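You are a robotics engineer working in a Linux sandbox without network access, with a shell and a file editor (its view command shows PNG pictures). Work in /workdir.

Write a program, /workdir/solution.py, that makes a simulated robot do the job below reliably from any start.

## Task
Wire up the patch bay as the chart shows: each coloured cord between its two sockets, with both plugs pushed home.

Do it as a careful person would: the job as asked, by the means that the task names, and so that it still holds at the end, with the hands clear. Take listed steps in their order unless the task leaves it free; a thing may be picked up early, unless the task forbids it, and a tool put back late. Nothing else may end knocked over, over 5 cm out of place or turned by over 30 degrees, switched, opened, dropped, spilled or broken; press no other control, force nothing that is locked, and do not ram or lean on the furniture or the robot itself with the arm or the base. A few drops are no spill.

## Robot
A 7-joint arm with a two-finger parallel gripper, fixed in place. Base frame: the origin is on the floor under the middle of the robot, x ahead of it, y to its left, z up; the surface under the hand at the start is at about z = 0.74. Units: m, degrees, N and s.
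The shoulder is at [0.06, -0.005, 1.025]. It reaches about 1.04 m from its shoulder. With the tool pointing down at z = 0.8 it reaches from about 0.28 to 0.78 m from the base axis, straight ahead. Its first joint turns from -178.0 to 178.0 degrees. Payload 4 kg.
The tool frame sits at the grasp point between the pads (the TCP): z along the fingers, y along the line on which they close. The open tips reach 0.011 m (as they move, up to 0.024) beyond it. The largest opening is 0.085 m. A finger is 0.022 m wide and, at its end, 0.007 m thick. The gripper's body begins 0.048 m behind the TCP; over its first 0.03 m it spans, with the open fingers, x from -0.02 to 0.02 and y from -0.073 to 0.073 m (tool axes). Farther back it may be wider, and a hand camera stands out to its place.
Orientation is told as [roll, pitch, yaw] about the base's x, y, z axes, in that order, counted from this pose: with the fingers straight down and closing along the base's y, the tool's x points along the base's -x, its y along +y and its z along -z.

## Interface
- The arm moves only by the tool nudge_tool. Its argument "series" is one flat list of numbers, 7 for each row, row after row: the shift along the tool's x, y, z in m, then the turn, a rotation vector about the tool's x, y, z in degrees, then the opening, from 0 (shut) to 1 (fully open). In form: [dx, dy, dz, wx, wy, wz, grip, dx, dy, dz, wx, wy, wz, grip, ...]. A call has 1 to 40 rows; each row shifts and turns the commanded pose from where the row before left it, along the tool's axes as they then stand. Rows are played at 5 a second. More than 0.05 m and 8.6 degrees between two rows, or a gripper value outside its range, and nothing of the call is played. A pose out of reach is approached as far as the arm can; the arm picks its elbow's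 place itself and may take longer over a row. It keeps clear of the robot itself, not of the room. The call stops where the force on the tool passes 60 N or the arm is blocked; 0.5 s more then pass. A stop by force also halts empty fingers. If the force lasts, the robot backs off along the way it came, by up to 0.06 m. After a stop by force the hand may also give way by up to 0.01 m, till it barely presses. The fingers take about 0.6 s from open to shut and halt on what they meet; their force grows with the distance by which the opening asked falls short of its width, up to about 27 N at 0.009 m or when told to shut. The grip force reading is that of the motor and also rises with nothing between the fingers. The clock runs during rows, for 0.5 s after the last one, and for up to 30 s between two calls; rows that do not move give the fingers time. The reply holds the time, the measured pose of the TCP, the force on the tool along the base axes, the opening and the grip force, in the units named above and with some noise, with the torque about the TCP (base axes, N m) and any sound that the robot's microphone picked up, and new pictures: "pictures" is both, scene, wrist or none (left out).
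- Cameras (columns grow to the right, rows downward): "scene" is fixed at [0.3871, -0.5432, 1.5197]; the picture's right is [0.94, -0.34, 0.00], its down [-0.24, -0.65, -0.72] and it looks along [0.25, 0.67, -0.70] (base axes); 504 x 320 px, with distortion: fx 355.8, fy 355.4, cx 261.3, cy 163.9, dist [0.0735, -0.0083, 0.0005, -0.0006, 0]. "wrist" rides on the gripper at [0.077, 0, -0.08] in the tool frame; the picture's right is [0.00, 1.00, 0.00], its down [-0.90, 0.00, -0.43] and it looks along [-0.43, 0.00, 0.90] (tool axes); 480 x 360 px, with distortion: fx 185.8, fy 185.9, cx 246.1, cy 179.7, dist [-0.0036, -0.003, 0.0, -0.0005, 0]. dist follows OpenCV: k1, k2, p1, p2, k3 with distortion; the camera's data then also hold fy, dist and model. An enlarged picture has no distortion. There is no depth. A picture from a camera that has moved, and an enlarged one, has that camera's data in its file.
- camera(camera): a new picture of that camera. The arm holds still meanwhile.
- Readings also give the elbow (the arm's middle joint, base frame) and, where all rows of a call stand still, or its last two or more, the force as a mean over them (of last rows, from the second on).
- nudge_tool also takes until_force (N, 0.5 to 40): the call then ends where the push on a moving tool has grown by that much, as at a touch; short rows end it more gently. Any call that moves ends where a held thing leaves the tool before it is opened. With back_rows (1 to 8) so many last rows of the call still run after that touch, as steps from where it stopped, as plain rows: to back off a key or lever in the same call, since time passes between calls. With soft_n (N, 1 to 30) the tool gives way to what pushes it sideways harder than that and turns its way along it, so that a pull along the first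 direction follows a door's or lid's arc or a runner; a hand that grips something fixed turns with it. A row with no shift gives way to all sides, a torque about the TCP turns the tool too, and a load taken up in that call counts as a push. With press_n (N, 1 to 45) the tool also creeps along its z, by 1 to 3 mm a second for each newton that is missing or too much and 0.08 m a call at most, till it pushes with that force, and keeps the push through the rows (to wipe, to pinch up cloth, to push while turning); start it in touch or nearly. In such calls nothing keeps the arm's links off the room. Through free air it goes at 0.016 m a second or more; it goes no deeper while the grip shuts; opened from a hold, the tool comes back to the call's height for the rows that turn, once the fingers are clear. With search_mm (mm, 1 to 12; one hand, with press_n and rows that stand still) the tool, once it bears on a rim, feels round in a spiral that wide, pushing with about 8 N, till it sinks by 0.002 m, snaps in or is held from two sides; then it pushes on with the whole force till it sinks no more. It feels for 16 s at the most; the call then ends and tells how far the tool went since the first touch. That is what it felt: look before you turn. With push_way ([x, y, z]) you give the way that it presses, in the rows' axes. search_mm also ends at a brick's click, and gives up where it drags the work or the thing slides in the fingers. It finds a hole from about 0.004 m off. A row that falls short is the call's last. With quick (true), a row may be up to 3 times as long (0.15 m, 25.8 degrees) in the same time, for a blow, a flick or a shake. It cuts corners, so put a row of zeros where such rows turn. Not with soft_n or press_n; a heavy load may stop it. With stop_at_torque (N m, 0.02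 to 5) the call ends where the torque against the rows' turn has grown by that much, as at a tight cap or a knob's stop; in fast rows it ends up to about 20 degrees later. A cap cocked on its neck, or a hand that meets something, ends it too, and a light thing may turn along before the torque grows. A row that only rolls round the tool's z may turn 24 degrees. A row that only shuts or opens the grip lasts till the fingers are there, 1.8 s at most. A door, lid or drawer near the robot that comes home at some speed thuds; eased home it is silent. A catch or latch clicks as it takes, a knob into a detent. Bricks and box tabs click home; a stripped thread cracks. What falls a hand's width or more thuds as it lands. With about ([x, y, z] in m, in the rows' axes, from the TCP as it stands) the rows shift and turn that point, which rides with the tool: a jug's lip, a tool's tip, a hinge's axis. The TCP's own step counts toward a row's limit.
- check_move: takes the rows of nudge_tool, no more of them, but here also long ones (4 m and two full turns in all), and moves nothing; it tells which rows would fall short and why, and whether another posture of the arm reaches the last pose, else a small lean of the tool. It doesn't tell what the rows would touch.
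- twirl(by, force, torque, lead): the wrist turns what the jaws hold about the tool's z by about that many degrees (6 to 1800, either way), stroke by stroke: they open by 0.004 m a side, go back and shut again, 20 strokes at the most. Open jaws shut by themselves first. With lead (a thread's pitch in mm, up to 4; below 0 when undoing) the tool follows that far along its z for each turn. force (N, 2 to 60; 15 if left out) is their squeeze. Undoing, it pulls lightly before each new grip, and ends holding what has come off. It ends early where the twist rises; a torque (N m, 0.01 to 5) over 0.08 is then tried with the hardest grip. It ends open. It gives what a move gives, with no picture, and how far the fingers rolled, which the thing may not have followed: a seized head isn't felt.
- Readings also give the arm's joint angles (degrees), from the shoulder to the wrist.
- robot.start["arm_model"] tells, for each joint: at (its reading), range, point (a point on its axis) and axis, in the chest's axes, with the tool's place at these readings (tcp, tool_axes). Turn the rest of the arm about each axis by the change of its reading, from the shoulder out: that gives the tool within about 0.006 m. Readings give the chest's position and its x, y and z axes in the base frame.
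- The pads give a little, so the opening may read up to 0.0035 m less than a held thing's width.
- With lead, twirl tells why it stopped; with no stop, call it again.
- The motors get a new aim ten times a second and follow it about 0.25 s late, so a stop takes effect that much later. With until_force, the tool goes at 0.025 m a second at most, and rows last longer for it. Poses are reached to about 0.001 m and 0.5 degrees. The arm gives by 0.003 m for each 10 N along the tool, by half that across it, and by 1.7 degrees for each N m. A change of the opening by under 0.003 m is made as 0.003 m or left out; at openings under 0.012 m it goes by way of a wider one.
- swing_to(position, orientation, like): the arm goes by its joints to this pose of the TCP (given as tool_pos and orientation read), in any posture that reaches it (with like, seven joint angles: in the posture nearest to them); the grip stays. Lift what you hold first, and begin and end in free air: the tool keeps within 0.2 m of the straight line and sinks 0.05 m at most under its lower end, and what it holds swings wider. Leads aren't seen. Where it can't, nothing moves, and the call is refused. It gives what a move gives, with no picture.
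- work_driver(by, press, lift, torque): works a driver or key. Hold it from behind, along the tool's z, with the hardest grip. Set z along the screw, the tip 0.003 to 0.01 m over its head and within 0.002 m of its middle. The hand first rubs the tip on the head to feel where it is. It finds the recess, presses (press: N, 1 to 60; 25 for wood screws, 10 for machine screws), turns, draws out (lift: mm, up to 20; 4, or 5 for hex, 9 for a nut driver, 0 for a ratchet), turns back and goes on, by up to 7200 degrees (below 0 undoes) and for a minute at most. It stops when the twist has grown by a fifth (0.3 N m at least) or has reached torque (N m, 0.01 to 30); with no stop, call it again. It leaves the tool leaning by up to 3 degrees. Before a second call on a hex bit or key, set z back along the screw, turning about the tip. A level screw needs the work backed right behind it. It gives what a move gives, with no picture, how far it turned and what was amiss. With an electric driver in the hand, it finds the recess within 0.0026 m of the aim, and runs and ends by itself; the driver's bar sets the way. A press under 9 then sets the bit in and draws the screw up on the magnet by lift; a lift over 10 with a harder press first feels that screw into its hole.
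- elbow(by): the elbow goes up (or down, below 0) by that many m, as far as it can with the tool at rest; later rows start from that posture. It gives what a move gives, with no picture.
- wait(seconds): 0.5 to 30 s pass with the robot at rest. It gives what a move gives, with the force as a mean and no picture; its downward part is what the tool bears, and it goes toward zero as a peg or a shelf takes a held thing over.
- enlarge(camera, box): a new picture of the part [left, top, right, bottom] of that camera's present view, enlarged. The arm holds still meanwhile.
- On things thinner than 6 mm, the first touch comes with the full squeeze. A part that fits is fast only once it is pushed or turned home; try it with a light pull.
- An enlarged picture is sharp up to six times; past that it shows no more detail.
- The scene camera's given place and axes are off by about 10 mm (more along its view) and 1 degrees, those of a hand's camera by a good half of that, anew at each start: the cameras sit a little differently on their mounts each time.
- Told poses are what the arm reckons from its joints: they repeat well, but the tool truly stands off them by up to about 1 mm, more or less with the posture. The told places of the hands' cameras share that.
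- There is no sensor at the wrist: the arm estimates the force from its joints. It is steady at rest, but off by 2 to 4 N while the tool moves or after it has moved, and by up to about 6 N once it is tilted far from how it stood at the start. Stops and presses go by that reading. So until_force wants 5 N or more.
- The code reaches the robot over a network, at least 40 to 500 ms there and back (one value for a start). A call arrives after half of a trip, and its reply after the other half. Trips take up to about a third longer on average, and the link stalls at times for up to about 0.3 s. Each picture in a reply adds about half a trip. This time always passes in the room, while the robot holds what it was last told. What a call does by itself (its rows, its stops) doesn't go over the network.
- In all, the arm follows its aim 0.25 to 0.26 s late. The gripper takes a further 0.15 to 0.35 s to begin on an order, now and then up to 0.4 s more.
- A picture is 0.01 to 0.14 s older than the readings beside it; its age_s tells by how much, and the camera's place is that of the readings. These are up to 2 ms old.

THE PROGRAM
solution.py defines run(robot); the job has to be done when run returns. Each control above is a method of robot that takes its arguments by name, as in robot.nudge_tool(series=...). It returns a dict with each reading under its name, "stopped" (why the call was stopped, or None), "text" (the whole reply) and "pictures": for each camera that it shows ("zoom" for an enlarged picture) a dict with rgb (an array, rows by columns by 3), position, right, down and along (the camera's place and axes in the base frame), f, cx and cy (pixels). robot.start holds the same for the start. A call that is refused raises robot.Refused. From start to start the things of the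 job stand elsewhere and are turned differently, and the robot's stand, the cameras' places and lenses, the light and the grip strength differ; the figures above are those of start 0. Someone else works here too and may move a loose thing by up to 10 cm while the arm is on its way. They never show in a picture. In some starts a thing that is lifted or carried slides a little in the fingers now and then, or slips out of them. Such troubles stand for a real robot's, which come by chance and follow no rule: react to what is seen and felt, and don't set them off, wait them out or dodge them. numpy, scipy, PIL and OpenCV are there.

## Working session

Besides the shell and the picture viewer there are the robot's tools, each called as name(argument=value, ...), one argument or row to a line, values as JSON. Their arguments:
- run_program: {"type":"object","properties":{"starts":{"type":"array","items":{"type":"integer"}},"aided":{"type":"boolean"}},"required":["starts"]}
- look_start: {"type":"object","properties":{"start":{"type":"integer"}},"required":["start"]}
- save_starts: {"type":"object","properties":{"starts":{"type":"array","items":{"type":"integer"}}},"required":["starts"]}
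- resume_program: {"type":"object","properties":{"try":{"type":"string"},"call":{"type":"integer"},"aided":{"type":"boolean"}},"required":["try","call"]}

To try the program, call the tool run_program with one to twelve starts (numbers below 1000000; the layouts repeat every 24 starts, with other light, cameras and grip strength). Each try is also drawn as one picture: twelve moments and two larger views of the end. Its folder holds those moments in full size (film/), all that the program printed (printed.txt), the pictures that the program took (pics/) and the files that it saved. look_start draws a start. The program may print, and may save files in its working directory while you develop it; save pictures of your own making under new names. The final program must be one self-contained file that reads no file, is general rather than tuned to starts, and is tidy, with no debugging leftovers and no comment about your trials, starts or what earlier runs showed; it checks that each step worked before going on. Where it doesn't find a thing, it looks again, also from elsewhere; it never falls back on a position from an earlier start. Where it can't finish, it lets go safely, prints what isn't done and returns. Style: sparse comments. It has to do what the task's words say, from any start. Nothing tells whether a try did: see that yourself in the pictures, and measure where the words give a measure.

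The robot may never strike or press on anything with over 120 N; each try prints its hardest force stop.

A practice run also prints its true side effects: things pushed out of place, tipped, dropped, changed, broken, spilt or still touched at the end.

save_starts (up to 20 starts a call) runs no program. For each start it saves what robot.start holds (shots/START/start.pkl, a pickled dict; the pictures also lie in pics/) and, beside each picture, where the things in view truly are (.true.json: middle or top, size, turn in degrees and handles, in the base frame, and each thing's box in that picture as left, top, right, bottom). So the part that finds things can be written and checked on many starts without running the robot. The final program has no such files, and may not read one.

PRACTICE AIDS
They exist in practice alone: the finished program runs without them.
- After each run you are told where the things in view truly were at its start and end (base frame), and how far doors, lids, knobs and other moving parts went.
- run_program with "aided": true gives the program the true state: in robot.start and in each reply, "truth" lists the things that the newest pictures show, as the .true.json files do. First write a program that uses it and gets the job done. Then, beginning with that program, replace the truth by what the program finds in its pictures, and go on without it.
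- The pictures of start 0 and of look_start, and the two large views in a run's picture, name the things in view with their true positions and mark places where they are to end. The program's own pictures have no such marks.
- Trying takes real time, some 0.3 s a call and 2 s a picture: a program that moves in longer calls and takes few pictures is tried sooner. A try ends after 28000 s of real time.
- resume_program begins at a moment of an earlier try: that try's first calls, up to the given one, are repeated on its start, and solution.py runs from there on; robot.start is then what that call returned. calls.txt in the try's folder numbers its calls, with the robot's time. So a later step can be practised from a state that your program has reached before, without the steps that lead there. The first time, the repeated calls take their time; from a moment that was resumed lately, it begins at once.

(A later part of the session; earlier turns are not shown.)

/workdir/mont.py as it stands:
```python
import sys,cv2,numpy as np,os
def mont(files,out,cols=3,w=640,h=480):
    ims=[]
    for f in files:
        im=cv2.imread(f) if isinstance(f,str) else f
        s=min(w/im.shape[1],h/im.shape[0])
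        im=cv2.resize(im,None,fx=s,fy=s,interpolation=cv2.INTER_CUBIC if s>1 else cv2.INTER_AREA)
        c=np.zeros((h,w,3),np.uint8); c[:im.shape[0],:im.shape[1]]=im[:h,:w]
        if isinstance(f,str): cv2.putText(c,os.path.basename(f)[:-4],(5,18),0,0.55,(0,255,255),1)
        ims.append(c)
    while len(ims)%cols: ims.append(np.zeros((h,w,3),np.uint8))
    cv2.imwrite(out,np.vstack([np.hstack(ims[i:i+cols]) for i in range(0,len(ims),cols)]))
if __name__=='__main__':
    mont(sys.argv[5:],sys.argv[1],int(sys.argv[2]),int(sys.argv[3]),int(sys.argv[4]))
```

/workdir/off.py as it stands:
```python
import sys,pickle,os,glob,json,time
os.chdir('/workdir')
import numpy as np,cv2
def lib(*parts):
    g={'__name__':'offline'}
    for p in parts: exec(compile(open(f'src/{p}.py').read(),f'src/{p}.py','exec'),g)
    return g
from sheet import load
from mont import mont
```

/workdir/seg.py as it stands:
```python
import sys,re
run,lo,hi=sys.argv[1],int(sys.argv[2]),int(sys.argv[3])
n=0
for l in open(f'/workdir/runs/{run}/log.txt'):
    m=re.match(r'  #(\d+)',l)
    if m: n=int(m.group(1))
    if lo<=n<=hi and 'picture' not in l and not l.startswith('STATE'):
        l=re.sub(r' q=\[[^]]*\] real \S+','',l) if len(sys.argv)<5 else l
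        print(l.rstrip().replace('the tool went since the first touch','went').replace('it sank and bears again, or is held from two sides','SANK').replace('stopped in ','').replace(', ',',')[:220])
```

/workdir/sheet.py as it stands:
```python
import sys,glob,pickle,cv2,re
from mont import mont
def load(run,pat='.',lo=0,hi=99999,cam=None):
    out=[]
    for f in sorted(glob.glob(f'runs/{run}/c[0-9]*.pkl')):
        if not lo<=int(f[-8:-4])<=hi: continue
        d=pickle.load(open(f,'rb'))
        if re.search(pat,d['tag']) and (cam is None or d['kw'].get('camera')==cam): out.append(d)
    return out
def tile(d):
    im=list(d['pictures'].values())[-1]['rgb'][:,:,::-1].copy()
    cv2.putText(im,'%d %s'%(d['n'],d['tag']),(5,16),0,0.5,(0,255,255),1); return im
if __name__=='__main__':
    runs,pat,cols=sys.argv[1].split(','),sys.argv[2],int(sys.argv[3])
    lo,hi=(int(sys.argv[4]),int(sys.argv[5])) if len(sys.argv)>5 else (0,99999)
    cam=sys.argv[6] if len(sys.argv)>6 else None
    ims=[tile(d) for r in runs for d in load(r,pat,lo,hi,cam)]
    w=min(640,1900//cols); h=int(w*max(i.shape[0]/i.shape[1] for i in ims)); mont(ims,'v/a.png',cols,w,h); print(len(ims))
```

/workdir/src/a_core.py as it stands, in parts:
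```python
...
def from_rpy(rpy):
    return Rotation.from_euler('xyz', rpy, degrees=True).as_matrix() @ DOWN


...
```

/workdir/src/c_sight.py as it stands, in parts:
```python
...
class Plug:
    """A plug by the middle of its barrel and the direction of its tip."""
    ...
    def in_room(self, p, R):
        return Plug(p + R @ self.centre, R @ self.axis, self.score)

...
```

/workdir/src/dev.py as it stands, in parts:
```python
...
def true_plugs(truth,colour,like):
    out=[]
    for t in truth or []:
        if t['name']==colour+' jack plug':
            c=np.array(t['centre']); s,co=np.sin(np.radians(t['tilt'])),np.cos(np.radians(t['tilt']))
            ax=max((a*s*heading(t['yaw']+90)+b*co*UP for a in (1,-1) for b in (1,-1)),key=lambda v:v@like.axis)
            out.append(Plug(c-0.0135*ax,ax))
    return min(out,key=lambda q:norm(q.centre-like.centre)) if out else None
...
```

View /workdir/v/a.png

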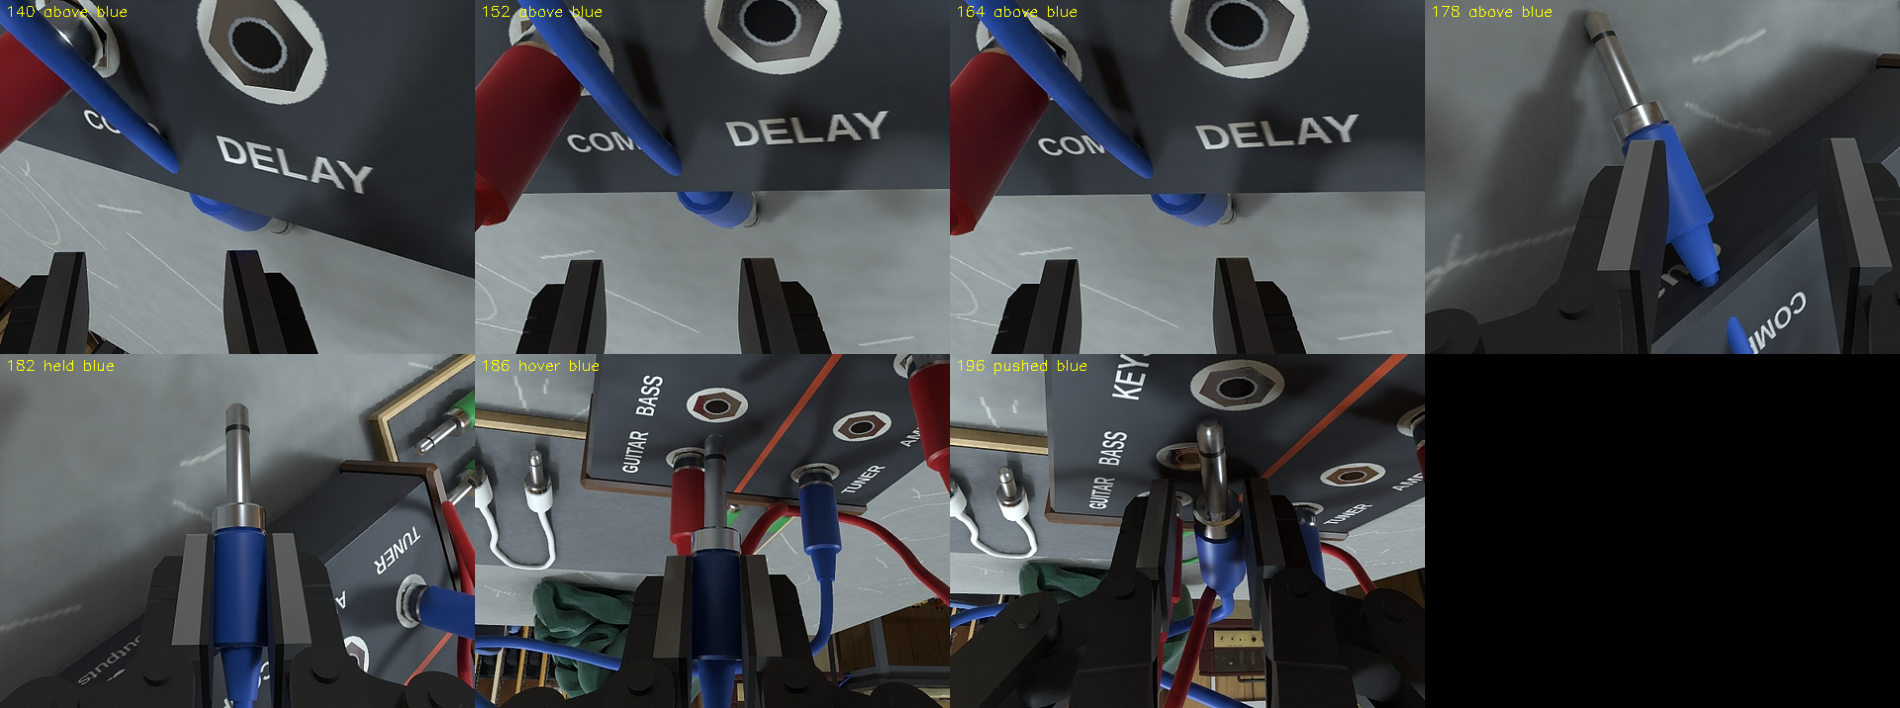

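```bash
cd /workdir; python3 seg.py 012_start4 56 72; echo; python3 seg.py 012_start4 298 322; echo;  python3 seg.py 012_start4 518 540; echo; python3 seg.py 012_start4 606 630; grep -h "^pushed" runs/012_start4/log.txt | cut -c1-60 | tr '\n' ';'
```

```text
  in hand: believed [ 7.1 -0.  20.7] 127 true [ 1.7 -4.1 20. ] 121 tip err [-8.6 -4.2  0.3] z 0.789
  #57 nu t=129 p=[576,73,929] o=[0,37,-105] F=[2,-1,-2] w=0.0133
bay 0.45 [-0.  1.] 0.5
lean -106 37
  #59 nu t=133 p=[577,72,861] o=[0,37,-106] F=[1,-1,-2] w=0.0133
  in hand: believed [ 7.1 -0.  20.7] 127 true [ 1.6 -1.4 19.5] 124 tip err [-3.2  4.1  2. ] z 0.833
  #62 nu t=136 p=[578,73,849] o=[0,37,-105] F=[-1,-1,0] w=0.0133 row 6: TOUCH
  #63 nu t=153 p=[574,76,844] o=[1,36,-106] F=[0,-6,6] w=0.0133 went: [-0.0036,0.0027,-0.0053]
  #64 nu t=154 p=[572,79,850] o=[0,37,-106] F=[-2,-1,-1] w=0.0133
  #65 nu t=157 p=[580,79,844] o=[0,37,-106] F=[-1,-2,-1] w=0.0133 row 10: TOUCH
  #66 nu t=174 p=[574,78,837] o=[0,37,-103] F=[-1,-3,7] w=0.0133 went: [-0.0053,-0.0011,-0.007]
  #67 nu t=177 p=[576,87,824] o=[1,38,-103] F=[2,8,19] w=0.0133
pushed 25 [-1.2 14.8  5.3]
  #68 nu t=179 p=[576,90,812] o=[0,39,-103] F=[-2,12,46] w=0.0133
pushed 45 [-1.1 17.5 -6.8]
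  #69 nu t=181 p=[577,90,811] o=[0,39,-103] F=[0,-1,-2] w=0.0211
standing 0.23 0.0095
  #71 nu t=182 p=[577,90,811] o=[0,39,-103] F=[0,-1,-2] w=0.0211
  #72 nu t=185 p=[566,53,822] o=[0,35,-106] F=[-1,-1,-2] w=0.0211

  #298 nu t=746 p=[451,137,802] o=[0,60,-68] F=[-1,-2,-2] w=0.0133
  #300 nu t=762 p=[634,66,988] o=[0,-30,-90] F=[0,0,0] w=0.0133
bay 0.64 [ 0. -1.] 0.0
lean 89 30
  #302 nu t=769 p=[634,67,861] o=[0,-30,-91] F=[-1,0,2] w=0.0133
  #305 nu t=772 p=[634,67,849] o=[0,-30,-91] F=[0,2,1] w=0.0133 row 7: TOUCH
  #306 nu t=779 p=[635,70,842] o=[-1,-30,-92] F=[0,0,1] w=0.0133 went: [0.0004,0.003,-0.0069] | row 20: SANK
  #307 nu t=780 p=[635,71,852] o=[0,-30,-91] F=[-1,1,0] w=0.0133
  #308 nu t=782 p=[633,61,849] o=[0,-30,-90] F=[0,2,1] w=0.0133 row 9: TOUCH
  #309 nu t=800 p=[641,61,849] o=[0,-29,-91] F=[0,6,4] w=0.0133 went: [0.0076,0.0006,-0.0005]
  #310 nu t=801 p=[640,57,854] o=[0,-31,-90] F=[1,1,0] w=0.0133
  #311 nu t=804 p=[634,73,844] o=[0,-30,-91] F=[0,1,3] w=0.0133 row 12: TOUCH
  #312 nu t=822 p=[634,70,842] o=[1,-29,-92] F=[-1,3,9] w=0.0133 went: [-0.0003,-0.0034,-0.0009]
  #313 nu t=824 p=[634,70,842] o=[1,-30,-92] F=[-6,4,25] w=0.0133
pushed 25 [-0.1  2.7 22.8]
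  #314 nu t=827 p=[634,70,841] o=[1,-30,-92] F=[-10,4,45] w=0.0133
pushed 45 [ 0.1  2.8 22.6]
  #315 nu t=829 p=[634,70,841] o=[1,-30,-92] F=[-2,2,0] w=0.0211
standing 0.58 0.0195
  #317 nu t=831 p=[633,64,812] o=[0,-29,-90] F=[1,2,4] w=0.0211
  #318 nu t=832 p=[634,64,812] o=[0,-30,-91] F=[4,1,4] w=0.0129
  #319 nu t=835 p=[634,64,812] o=[0,-30,-91] F=[-10,1,44] w=0.0129
pushed 45 [ 0.  -2.7 -6.7]
  #320 nu t=837 p=[634,64,812] o=[0,-30,-91] F=[1,0,0] w=0.0207
standing 0.4 0.0205
  #322 nu t=839 p=[634,64,812] o=[0,-30,-91] F=[1,0,0] w=0.0207

  in hand: believed [ 2.9  0.  17.1] 127 true [ 6.9 -5.3 20.6] 151 tip err [ 9.1 20.9 -3.2] z 0.797
  #519 nu t=1340 p=[632,-50,987] o=[0,37,89] F=[1,1,0] w=0.0133
bay 0.16 [0. 0.] 0.5
lean 89 37
  #521 nu t=1348 p=[633,-50,861] o=[0,37,89] F=[1,1,2] w=0.0133
  in hand: believed [ 2.9  0.  17.1] 127 true [ 3.7  1.3 16.1] 120 tip err [-1.3  6.4 -1.7] z 0.837
  #524 nu t=1351 p=[633,-50,846] o=[0,37,89] F=[0,1,0] w=0.0133 row 7: TOUCH
  #525 nu t=1354 p=[633,-50,836] o=[0,40,90] F=[2,4,0] w=0.0133 went: [0.0001,0.0006,-0.0092] | row 12: SANK
  #526 nu t=1357 p=[634,-50,836] o=[1,40,90] F=[-6,7,25] w=0.0133
pushed 25 [ 1.2  0.2 18.2]
  #527 nu t=1359 p=[634,-49,834] o=[0,41,89] F=[-11,8,45] w=0.0137
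pushed 45 [ 1.3  1.1 15.9]
  #528 nu t=1362 p=[634,-49,834] o=[1,40,89] F=[2,2,2] w=0.0211
standing 0.22 0.021
  #530 nu t=1363 p=[634,-48,812] o=[0,36,90] F=[2,3,8] w=0.0211
  #531 nu t=1365 p=[633,-50,812] o=[0,35,90] F=[0,3,8] w=0.0133
  #532 nu t=1367 p=[633,-50,812] o=[0,36,90] F=[-13,5,44] w=0.0133
pushed 45 [ 0.6  0.3 -6.2]
  #533 nu t=1370 p=[633,-49,813] o=[1,35,90] F=[0,1,2] w=0.0204
standing 0.23 0.018
  #535 nu t=1371 p=[633,-49,812] o=[1,35,90] F=[0,1,2] w=0.0204
  #536 nu t=1374 p=[633,-24,824] o=[0,37,90] F=[1,-2,1] w=0.0204
  #537 nu t=1380 p=[632,-23,980] o=[0,37,90] F=[0,1,1] w=0.0207
== pink (0,6) twin None laid False
  #539 nu t=1387 p=[535,-218,1009] o=[17,-5,-91] F=[0,0,-1] w=0.0207

  #607 nu t=1558 p=[627,-116,990] o=[0,-37,75] F=[-1,-1,-3] w=0.0137
bay 0.41 [-0.  1.] 0.0
lean -106 37
  #609 nu t=1566 p=[627,-118,861] o=[0,-37,75] F=[1,-1,-1] w=0.0133
  #612 nu t=1569 p=[627,-117,833] o=[0,-37,75] F=[-1,-2,0] w=0.0133
  #613 nu t=1572 p=[628,-117,814] o=[0,-38,75] F=[-8,0,25] w=0.0133
pushed 25 [ 0.4 -0.2 -4.9]
  #614 nu t=1574 p=[628,-118,813] o=[0,-38,75] F=[-14,0,45] w=0.0133
pushed 45 [ 0.3 -0.5 -6.1]
  #615 nu t=1577 p=[627,-118,815] o=[1,-38,74] F=[-1,0,-1] w=0.0211
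standing 0.83 0.0095
  #617 nu t=1578 p=[628,-117,812] o=[0,-36,74] F=[-6,0,19] w=0.0218
  #618 nu t=1580 p=[627,-116,811] o=[0,-37,74] F=[-7,0,18] w=0.0133
  #619 nu t=1583 p=[627,-116,811] o=[0,-37,74] F=[-17,2,46] w=0.0133
pushed 45 [-0.5  0.9 -7.5]
  #620 nu t=1585 p=[627,-116,812] o=[0,-37,74] F=[1,-2,-2] w=0.0211
standing 0.85 0.0095
  #622 nu t=1587 p=[628,-116,811] o=[0,-37,74] F=[-6,1,17] w=0.0218
  #623 nu t=1588 p=[628,-117,811] o=[0,-37,75] F=[-4,0,18] w=0.0133
  #624 nu t=1591 p=[628,-117,811] o=[0,-37,75] F=[-15,2,45] w=0.0133
pushed 45 [ 0.2  0.4 -7.4]
  #625 nu t=1593 p=[628,-117,812] o=[0,-37,75] F=[1,-1,0] w=0.0211
standing 0.86 0.0095
  #627 nu t=1595 p=[628,-117,811] o=[0,-37,74] F=[-3,-1,16] w=0.0215
  #628 nu t=1596 p=[627,-117,811] o=[0,-37,74] F=[-5,-1,18] w=0.0133
  #629 nu t=1598 p=[627,-117,811] o=[0,-37,74] F=[1,-1,0] w=0.0211
  #630 nu t=1601 p=[619,-143,836] o=[0,-36,74] F=[0,0,-2] w=0.0211
pushed 25 [-1.2 14.8  5.3] ;pushed 45 [-1.1 17.5 -6.8] ;pushed 25 [ 0.1  0.9 13.3] ;pushed 45 [-0.   1.1  2.3] snap;pushed 25 [ 0.5  0.1 10.5] ;pushed 45 [ 0.2 -0.3 -0.8] snap;pushed 25 [ 0.4 -0.   1.3] ;pushed 45 [ 0.7 -0.7  0.5] ;pushed 25 [ 0.  -0.3  0.4] snap;pushed 25 [ 0.1  1.  -3.6] snap;pushed 25 [ 0.2 -0.2 -0.8] snap;pushed 25 [-0.1  2.7 22.8] ;pushed 45 [ 0.1  2.8 22.6] ;pushed 45 [ 0.  -2.7 -6.7] ;pushed 25 [0.4 0.3 0.5] snap;pushed 25 [ 0.8 -1.8  0.7] snap;pushed 25 [0.2 0.6 2.2] snap;pushed 25 [ 0.8  1.2 -0.4] snap;pushed 25 [ 0.2 -0.6  0.5] snap;pushed 25 [ 1.2  0.2 18.2] ;pushed 45 [ 1.3  1.1 15.9] ;pushed 45 [ 0.6  0.3 -6.2] ;pushed 25 [0.4 0.7 2.1] snap;pushed 25 [ 0.4 -0.2 -4.9] ;pushed 45 [ 0.3 -0.5 -6.1] ;pushed 45 [-0.5  0.9 -7.5] ;pushed 45 [ 0.2  0.4 -7.4] ;
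```

```bash
cd /workdir; python3 - <<'E'
from sheet import *
ims=[tile(d) for lo,hi in((303,322),(522,540),(610,630)) for d in load('012_start4','hover|pushed',lo,hi,'wrist')]
mont(ims,'v/a.png',4,475,356); print(len(ims))
E
```

```text
10
```

View /workdir/v/a.png

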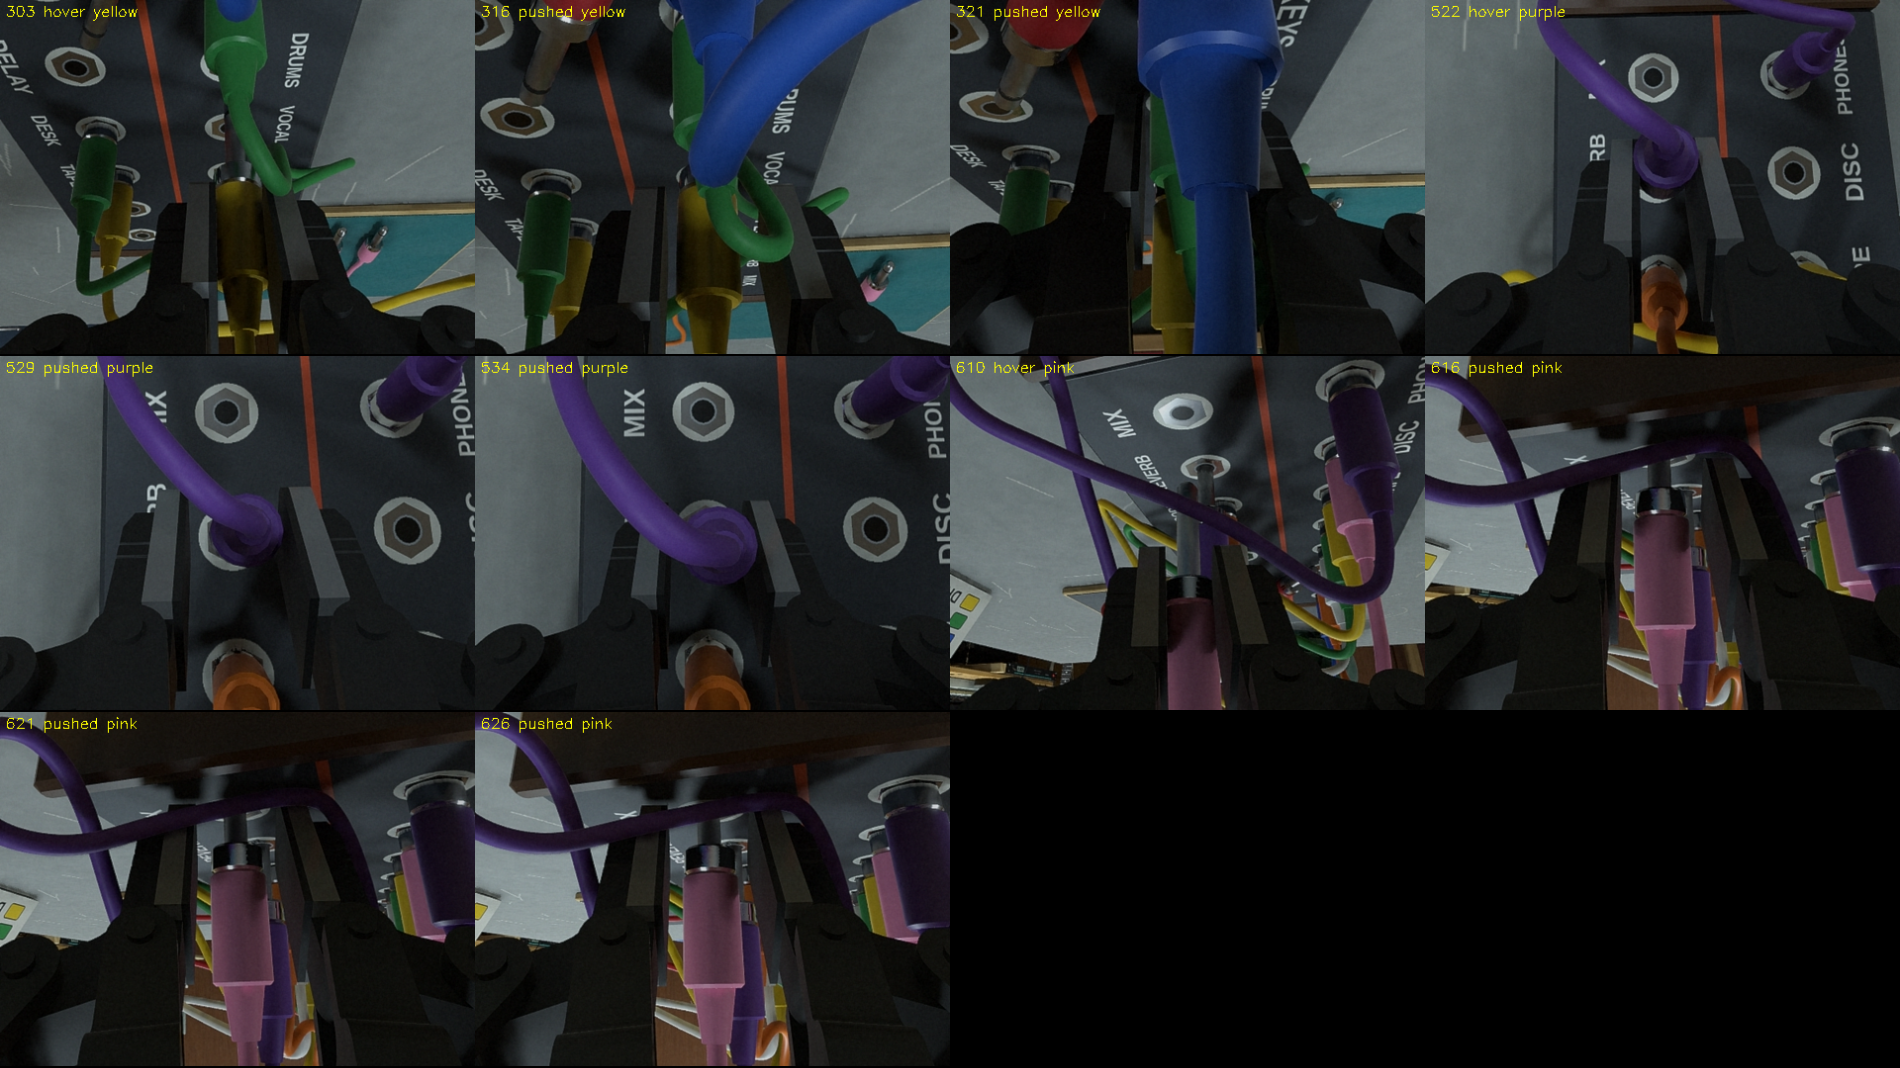

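```bash
cd /workdir; grep -A3 -B3 "pushed 25.*snap" runs/012_start4/log.txt | grep -v picture | sed 's/ q=.*real [0-9/]*//' | head -70; ls runs/012_start4 | grep -v pkl; sed -n 312,320p runs/012_start4/calls.txt | cut -c1-400
```

```text
  #197 nu t=478 p=[577, -1, 837] o=[0, -30, 75] F=[0, 0, 0] w=0.0133 stopped in row 8: TOUCH
  #198 nu t=481 p=[577, -1, 818] o=[0, -30, 75] F=[-6, -2, 24] w=0.0133 heard: snap
pushed 25 [ 0.  -0.3  0.4] snap
  #199 nu t=483 p=[577, -1, 818] o=[0, -31, 75] F=[0, -1, 0] w=0.0211 
  #200 nu t=486 p=[571, -22, 844] o=[0, -29, 74] F=[1, -2, -2] w=0.0211 
  #201 nu t=492 p=[571, -23, 980] o=[0, -29, 74] F=[0, -1, 1] w=0.0211 
--
  #221 nu t=545 p=[634, 103, 834] o=[0, 44, 89] F=[-2, 1, 4] w=0.0133 
  #222 nu t=548 p=[634, 104, 815] o=[0, 45, 89] F=[-5, 2, 20] w=0.0133 heard: snap
pushed 25 [ 0.1  1.  -3.6] snap
  #223 nu t=554 p=[634, 104, 815] o=[0, 44, 89] F=[0, -1, 2] w=0.0211 
  #224 nu t=557 p=[635, 133, 836] o=[0, 44, 90] F=[1, 0, 1] w=0.0211 
  #225 nu t=564 p=[626, 130, 980] o=[0, 44, 90] F=[-1, 2, -1] w=0.0211 
--
  #263 nu t=654 p=[576, -40, 835] o=[0, -30, 74] F=[-3, -2, 3] w=0.0133 
  #264 nu t=656 p=[577, -40, 818] o=[0, -31, 75] F=[-7, -1, 24] w=0.0133 heard: snap
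pushed 25 [ 0.2 -0.2 -0.8] snap
  #265 nu t=659 p=[577, -40, 818] o=[0, -31, 75] F=[1, -1, -1] w=0.0211 
  #266 nu t=661 p=[571, -61, 842] o=[0, -29, 74] F=[0, 0, -1] w=0.0211 
  #267 nu t=667 p=[570, -61, 980] o=[0, -29, 74] F=[-1, -1, -2] w=0.0211 
--
  #359 nu t=927 p=[582, 68, 835] o=[0, -30, -91] F=[0, 2, 6] w=0.0137 
  #360 nu t=929 p=[582, 67, 819] o=[0, -31, -91] F=[-6, 0, 25] w=0.0137 heard: snap
pushed 25 [0.4 0.3 0.5] snap
  #361 nu t=932 p=[582, 67, 819] o=[0, -31, -91] F=[0, 0, 2] w=0.0211 
  #362 nu t=934 p=[582, 90, 845] o=[0, -30, -90] F=[1, 0, 1] w=0.0211 
  #363 nu t=941 p=[582, 89, 980] o=[0, -30, -90] F=[2, 0, -1] w=0.0211 
--
  #383 nu t=994 p=[637, 3, 846] o=[0, 37, -76] F=[-1, 0, -1] w=0.0137 stopped in row 7: TOUCH
  #384 nu t=998 p=[637, 0, 827] o=[0, 40, -76] F=[-2, 0, 0] w=0.0137 the tool went since the first touch: [0.0003, -0.0025, -0.0188] | stopped in row 14: it sank and bears again, or is held from two sides
  #385 nu t=1001 p=[637, 0, 817] o=[0, 41, -76] F=[-8, -2, 24] w=0.0137 heard: snap
pushed 25 [ 0.8 -1.8  0.7] snap
  #386 nu t=1002 p=[637, 0, 817] o=[0, 41, -76] F=[-1, -2, 3] w=0.0207 
  #387 nu t=1005 p=[644, -25, 840] o=[0, 36, -76] F=[0, 0, -1] w=0.0211 
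  #388 nu t=1012 p=[645, -25, 980] o=[0, 36, -76] F=[-1, -1, -2] w=0.0211 
--
  #422 nu t=1081 p=[583, 144, 838] o=[0, -30, -91] F=[1, 0, -3] w=0.0133 stopped in row 8: TOUCH
  #423 nu t=1083 p=[583, 145, 821] o=[0, -30, -91] F=[-5, 2, 20] w=0.0133 heard: snap
pushed 25 [0.2 0.6 2.2] snap
  #424 nu t=1085 p=[583, 144, 822] o=[0, -30, -91] F=[1, 2, 1] w=0.0211 
  #425 nu t=1088 p=[582, 164, 844] o=[0, -30, -90] F=[3, -1, 1] w=0.0211 stopped in row 1: TOUCH
  #426 nu t=1090 p=[582, 166, 861] o=[0, -30, -90] F=[-1, 2, -1] w=0.0211 
--
  #447 nu t=1148 p=[630, -37, 847] o=[0, 44, -106] F=[1, -3, 0] w=0.0133 stopped in row 7: TOUCH
  #448 nu t=1155 p=[630, -36, 828] o=[0, 46, -106] F=[-1, 0, -2] w=0.0133 the tool went since the first touch: [0.0, -0.0006, -0.0085] | stopped in row 20: it sank and bears again, or is held from two sides
  #449 nu t=1158 p=[630, -36, 817] o=[0, 46, -105] F=[-8, -1, 24] w=0.0133 heard: snap
pushed 25 [ 0.8  1.2 -0.4] snap
  #450 nu t=1160 p=[631, -35, 816] o=[0, 46, -105] F=[-2, -1, -2] w=0.0211 
  #451 nu t=1162 p=[623, -65, 833] o=[0, 44, -106] F=[0, -2, -2] w=0.0211 
  #452 nu t=1169 p=[623, -65, 980] o=[0, 44, -106] F=[0, -1, -2] w=0.0211 
--
  #486 nu t=1248 p=[576, -115, 835] o=[0, -30, 74] F=[1, 0, -5] w=0.0133 stopped in row 8: TOUCH
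  #487 nu t=1251 p=[576, -116, 819] o=[0, -31, 75] F=[-10, 0, 24] w=0.0133 heard: snap
pushed 25 [ 0.2 -0.6  0.5] snap
  #488 nu t=1252 p=[577, -115, 819] o=[0, -31, 75] F=[1, -2, -1] w=0.0211 
  #489 nu t=1255 p=[571, -137, 841] o=[0, -30, 74] F=[1, -3, -3] w=0.0211 
  #490 nu t=1261 p=[571, -137, 980] o=[0, -29, 74] F=[1, 0, -2] w=0.0211 
--
  #571 nu t=1455 p=[581, -46, 836] o=[0, -30, -90] F=[1, 3, 7] w=0.0133 
  #572 nu t=1458 p=[581, -46, 821] o=[0, -30, -90] F=[-4, 3, 24] w=0.0133 heard: snap
pushed 25 [0.4 0.7 2.1] snap
  #573 nu t=1460 p=[581, -46, 821] o=[0, -30, -90] F=[1, 0, 2] w=0.0211 
  #574 nu t=1462 p=[581, -25, 848] o=[0, -30, -90] F=[1, 2, 2] w=0.0211 
  #575 nu t=1468 p=[581, -25, 980] o=[0, -30, -90] F=[1, 0, 0] w=0.0211 
calls.txt
film
film.png
log.txt
pics
printed.txt
solution.py
312 821.5 s nudge_tool
313 824.2 s nudge_tool
314 827.1 s nudge_tool
315 829.2 s nudge_tool
316 829.5 s enlarge
317 830.6 s nudge_tool
318 832.0 s nudge_tool
319 834.8 s nudge_tool
320 837.2 s nudge_tool
```

```bash
cd /workdir; python3 - <<'E'
from off import *
g=lib('a_core','b_bay','c_sight','d_plan','dev'); globals().update({k:v for k,v in g.items() if k[0]!='_'})
rows=[]
for run in ['008_start0','008_start4','008_start14','008_start23','012_start0','012_start4','012_start19','012_start23']:
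    for d in load(run,'^(held|hover)',cam='wrist'):
        if 'held' not in d: continue
        colour=d['tag'].split()[1]; s=d['state']; p,R=np.array(s['tool_pos']),from_rpy(s['orientation'])
        h=Plug(*d['held']); t=true_plugs(d['truth'],colour,h.in_room(p,R))
        rows.append((run,d['n'],d['tag'],round(np.degrees(np.arctan2(h.axis[2],h.axis[0]))),t is not None))
print(len(rows)); import collections
print(collections.Counter((r[2].split()[0],r[3],r[4]) for r in rows))
d=load('012_start0','^hover red',cam='wrist')[0]; print(d['truth'][:3]); print({k:v for k,v in d['pictures']['zoom'].items() if k!='rgb'}, d['pictures']['zoom']['rgb'].shape)
E
python3 sheet.py 012_start23 '^hover' 4 0 9999 wrist
```

```text
217
Counter({('held', 60, True): 28, ('hover', 60, True): 28, ('held', 60, False): 16, ('hover', 60, False): 16, ('held', 0, False): 11, ('held', 0, True): 10, ('held', 53, True): 9, ('hover', 53, True): 9, ('held', 127, True): 8, ('hover', 127, True): 8, ('held', -20, True): 6, ('held', 53, False): 6, ('hover', 53, False): 6, ('held', -160, True): 4, ('held', -180, True): 4, ('held', 134, True): 4, ('hover', 134, True): 4, ('held', 180, True): 3, ('held', -140, True): 3, ('held', 180, False): 3, ('held', -20, False): 2, ('held', 46, False): 2, ('hover', 46, False): 2, ('held', -160, False): 2, ('held', 120, True): 2, ('hover', 120, True): 2, ('held', 127, False): 2, ('hover', 127, False): 2, ('held', -140, False): 2, ('held', 134, False): 2, ('hover', 134, False): 2, ('held', -179, True): 1, ('held', 61, True): 1, ('hover', 61, True): 1, ('held', 46, True): 1, ('hover', 46, True): 1, ('held', -180, False): 1, ('held', -40, True): 1, ('held', 20, False): 1, ('held', 40, True): 1})
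[{'name': 'orange patch cord', 'centre': [0.539, -0.129, 0.752], 'corners': [[0.55, -0.203, 0.751], [0.556, -0.047, 0.756], [0.522, -0.047, 0.756], [0.523, -0.2, 0.751]], 'top_z': 0.756}, {'name': 'orange jack plug', 'centre': [0.522, -0.011, 0.756], 'size': [0.014, 0.014, 0.072], 'yaw': -179.0, 'tilt': 90, 'foot_top_z': [0.749, 0.763]}, {'name': 'orange jack plug', 'centre': [0.556, -0.011, 0.756], 'size': [0.014, 0.014, 0.072], 'yaw': -180.0, 'tilt': 90, 'foot_top_z': [0.749, 0.763]}]
{'position': array([0.5209, 0.1766, 0.8912]), 'right': array([-0.9631,  0.2693,  0.0037]), 'down': array([0.1553, 0.5442, 0.8245]), 'along': array([ 0.2199,  0.7946, -0.5659]), 'f': 517.2, 'cx': 245.6, 'cy': 94.6, 'age_s': 0.029} (358, 480, 3)
16
```

View /workdir/v/a.png

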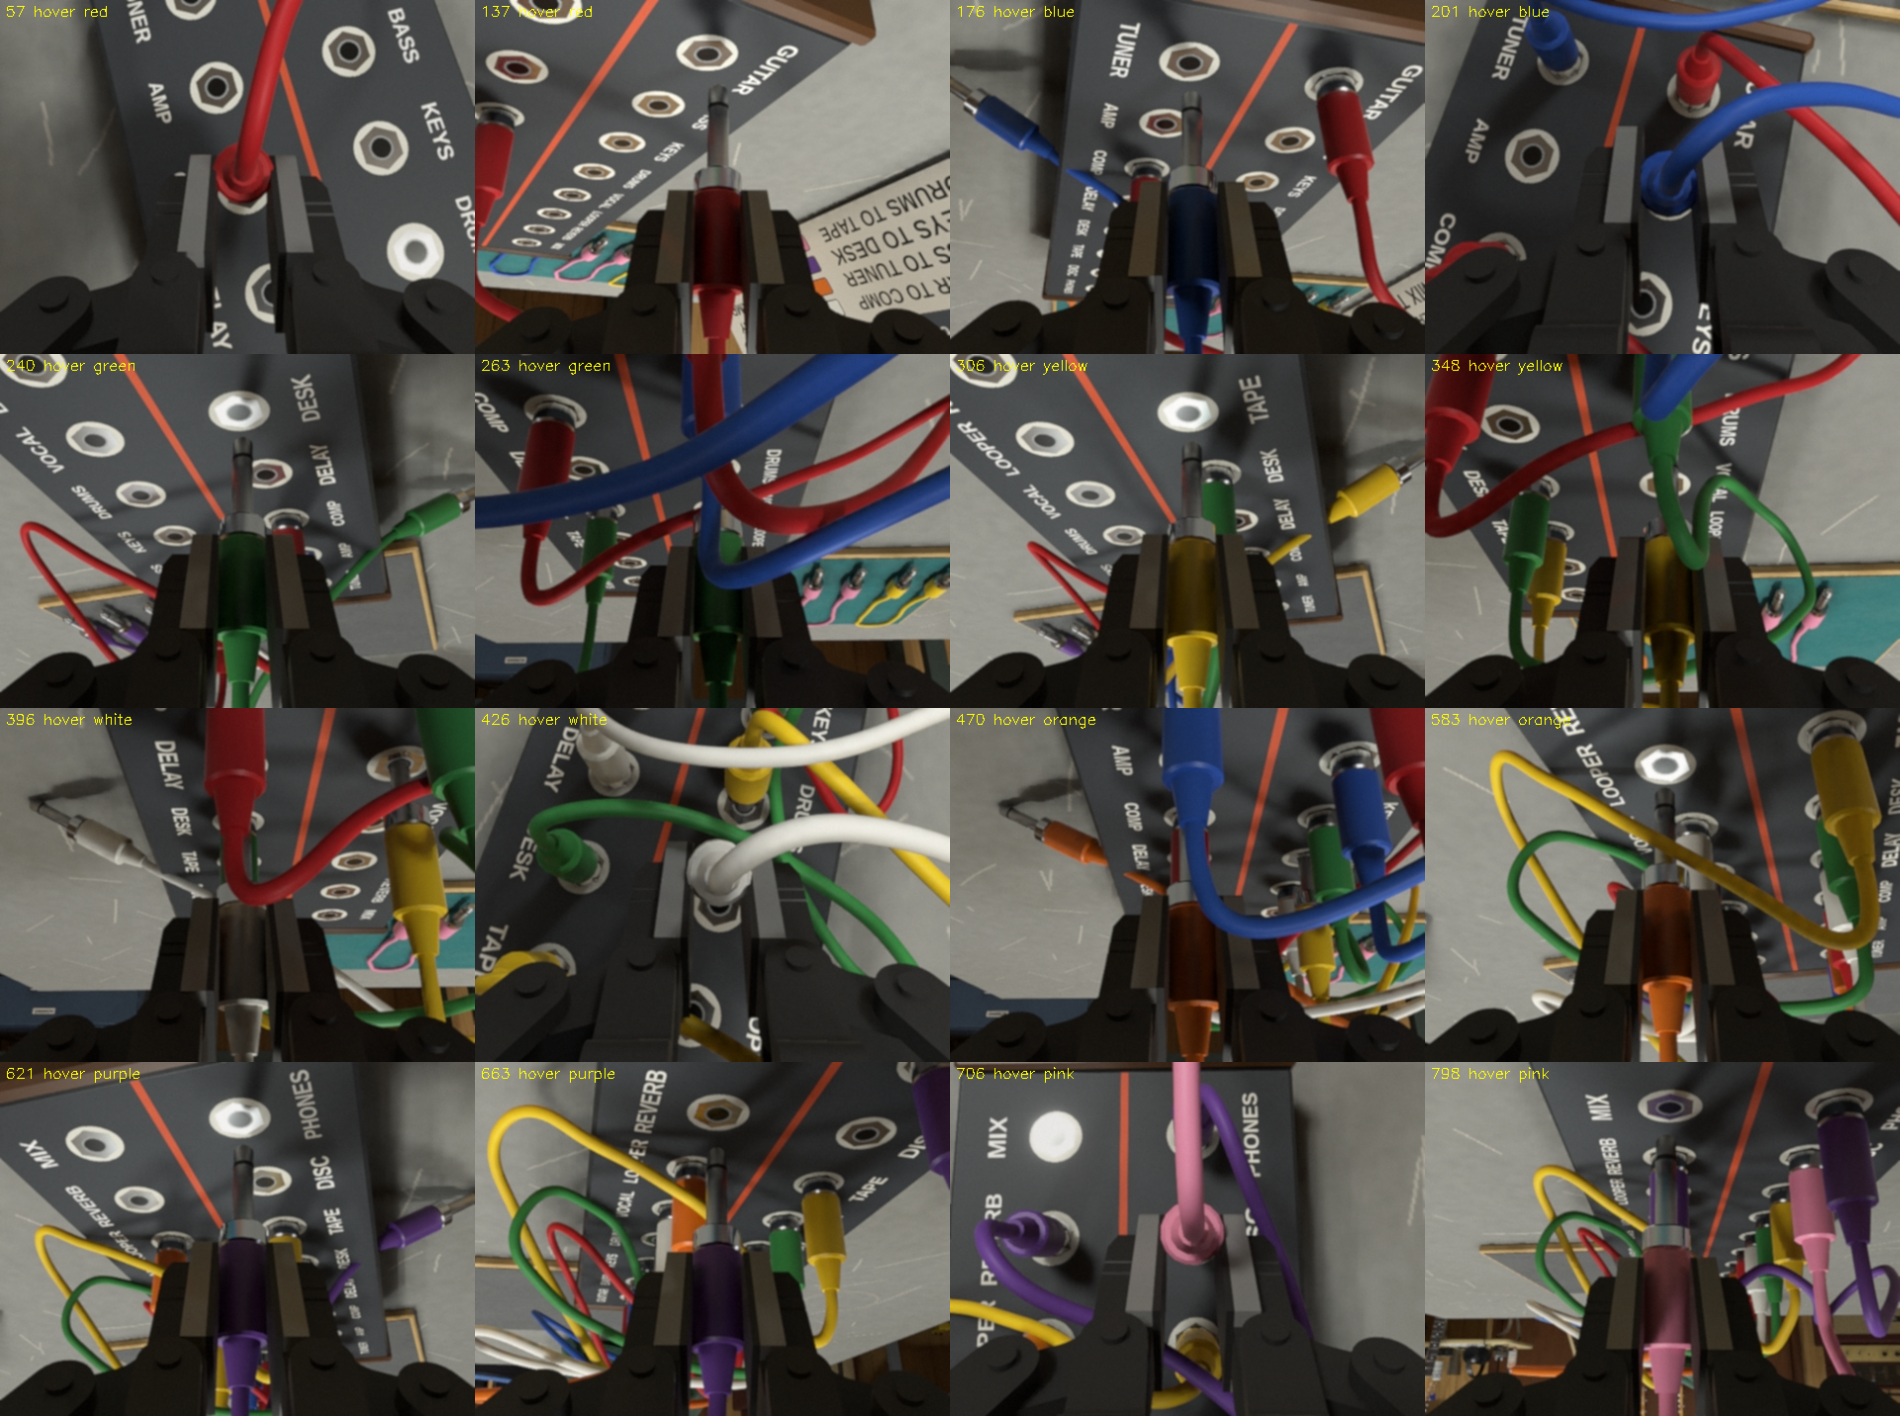

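```bash
cd /workdir; python3 - <<'E'
from off import *
ims=[]
for run,pat,k in (('012_start0','^held red',1),('012_start0','^held orange',1),('012_start0','^hover red',0),('012_start19','^held green',1),('012_start19','^held white',1),('012_start4','^held orange',1)):
    d=load(run,pat,cam='wrist')[k]; im=d['pictures']['zoom']['rgb'][:,:,::-1]; print(run,d['n'],d['pictures']['zoom']['f'])
    ims.append(cv2.resize(im[:,190:295],None,fx=3,fy=3,interpolation=cv2.INTER_CUBIC)[:1070])
cv2.imwrite('v/a.png',np.hstack(ims))
E
```

```text
012_start0 54 558.6
012_start0 471 563.0
012_start0 58 517.2
012_start19 181 563.8
012_start19 331 567.0
012_start4 416 507.3
```

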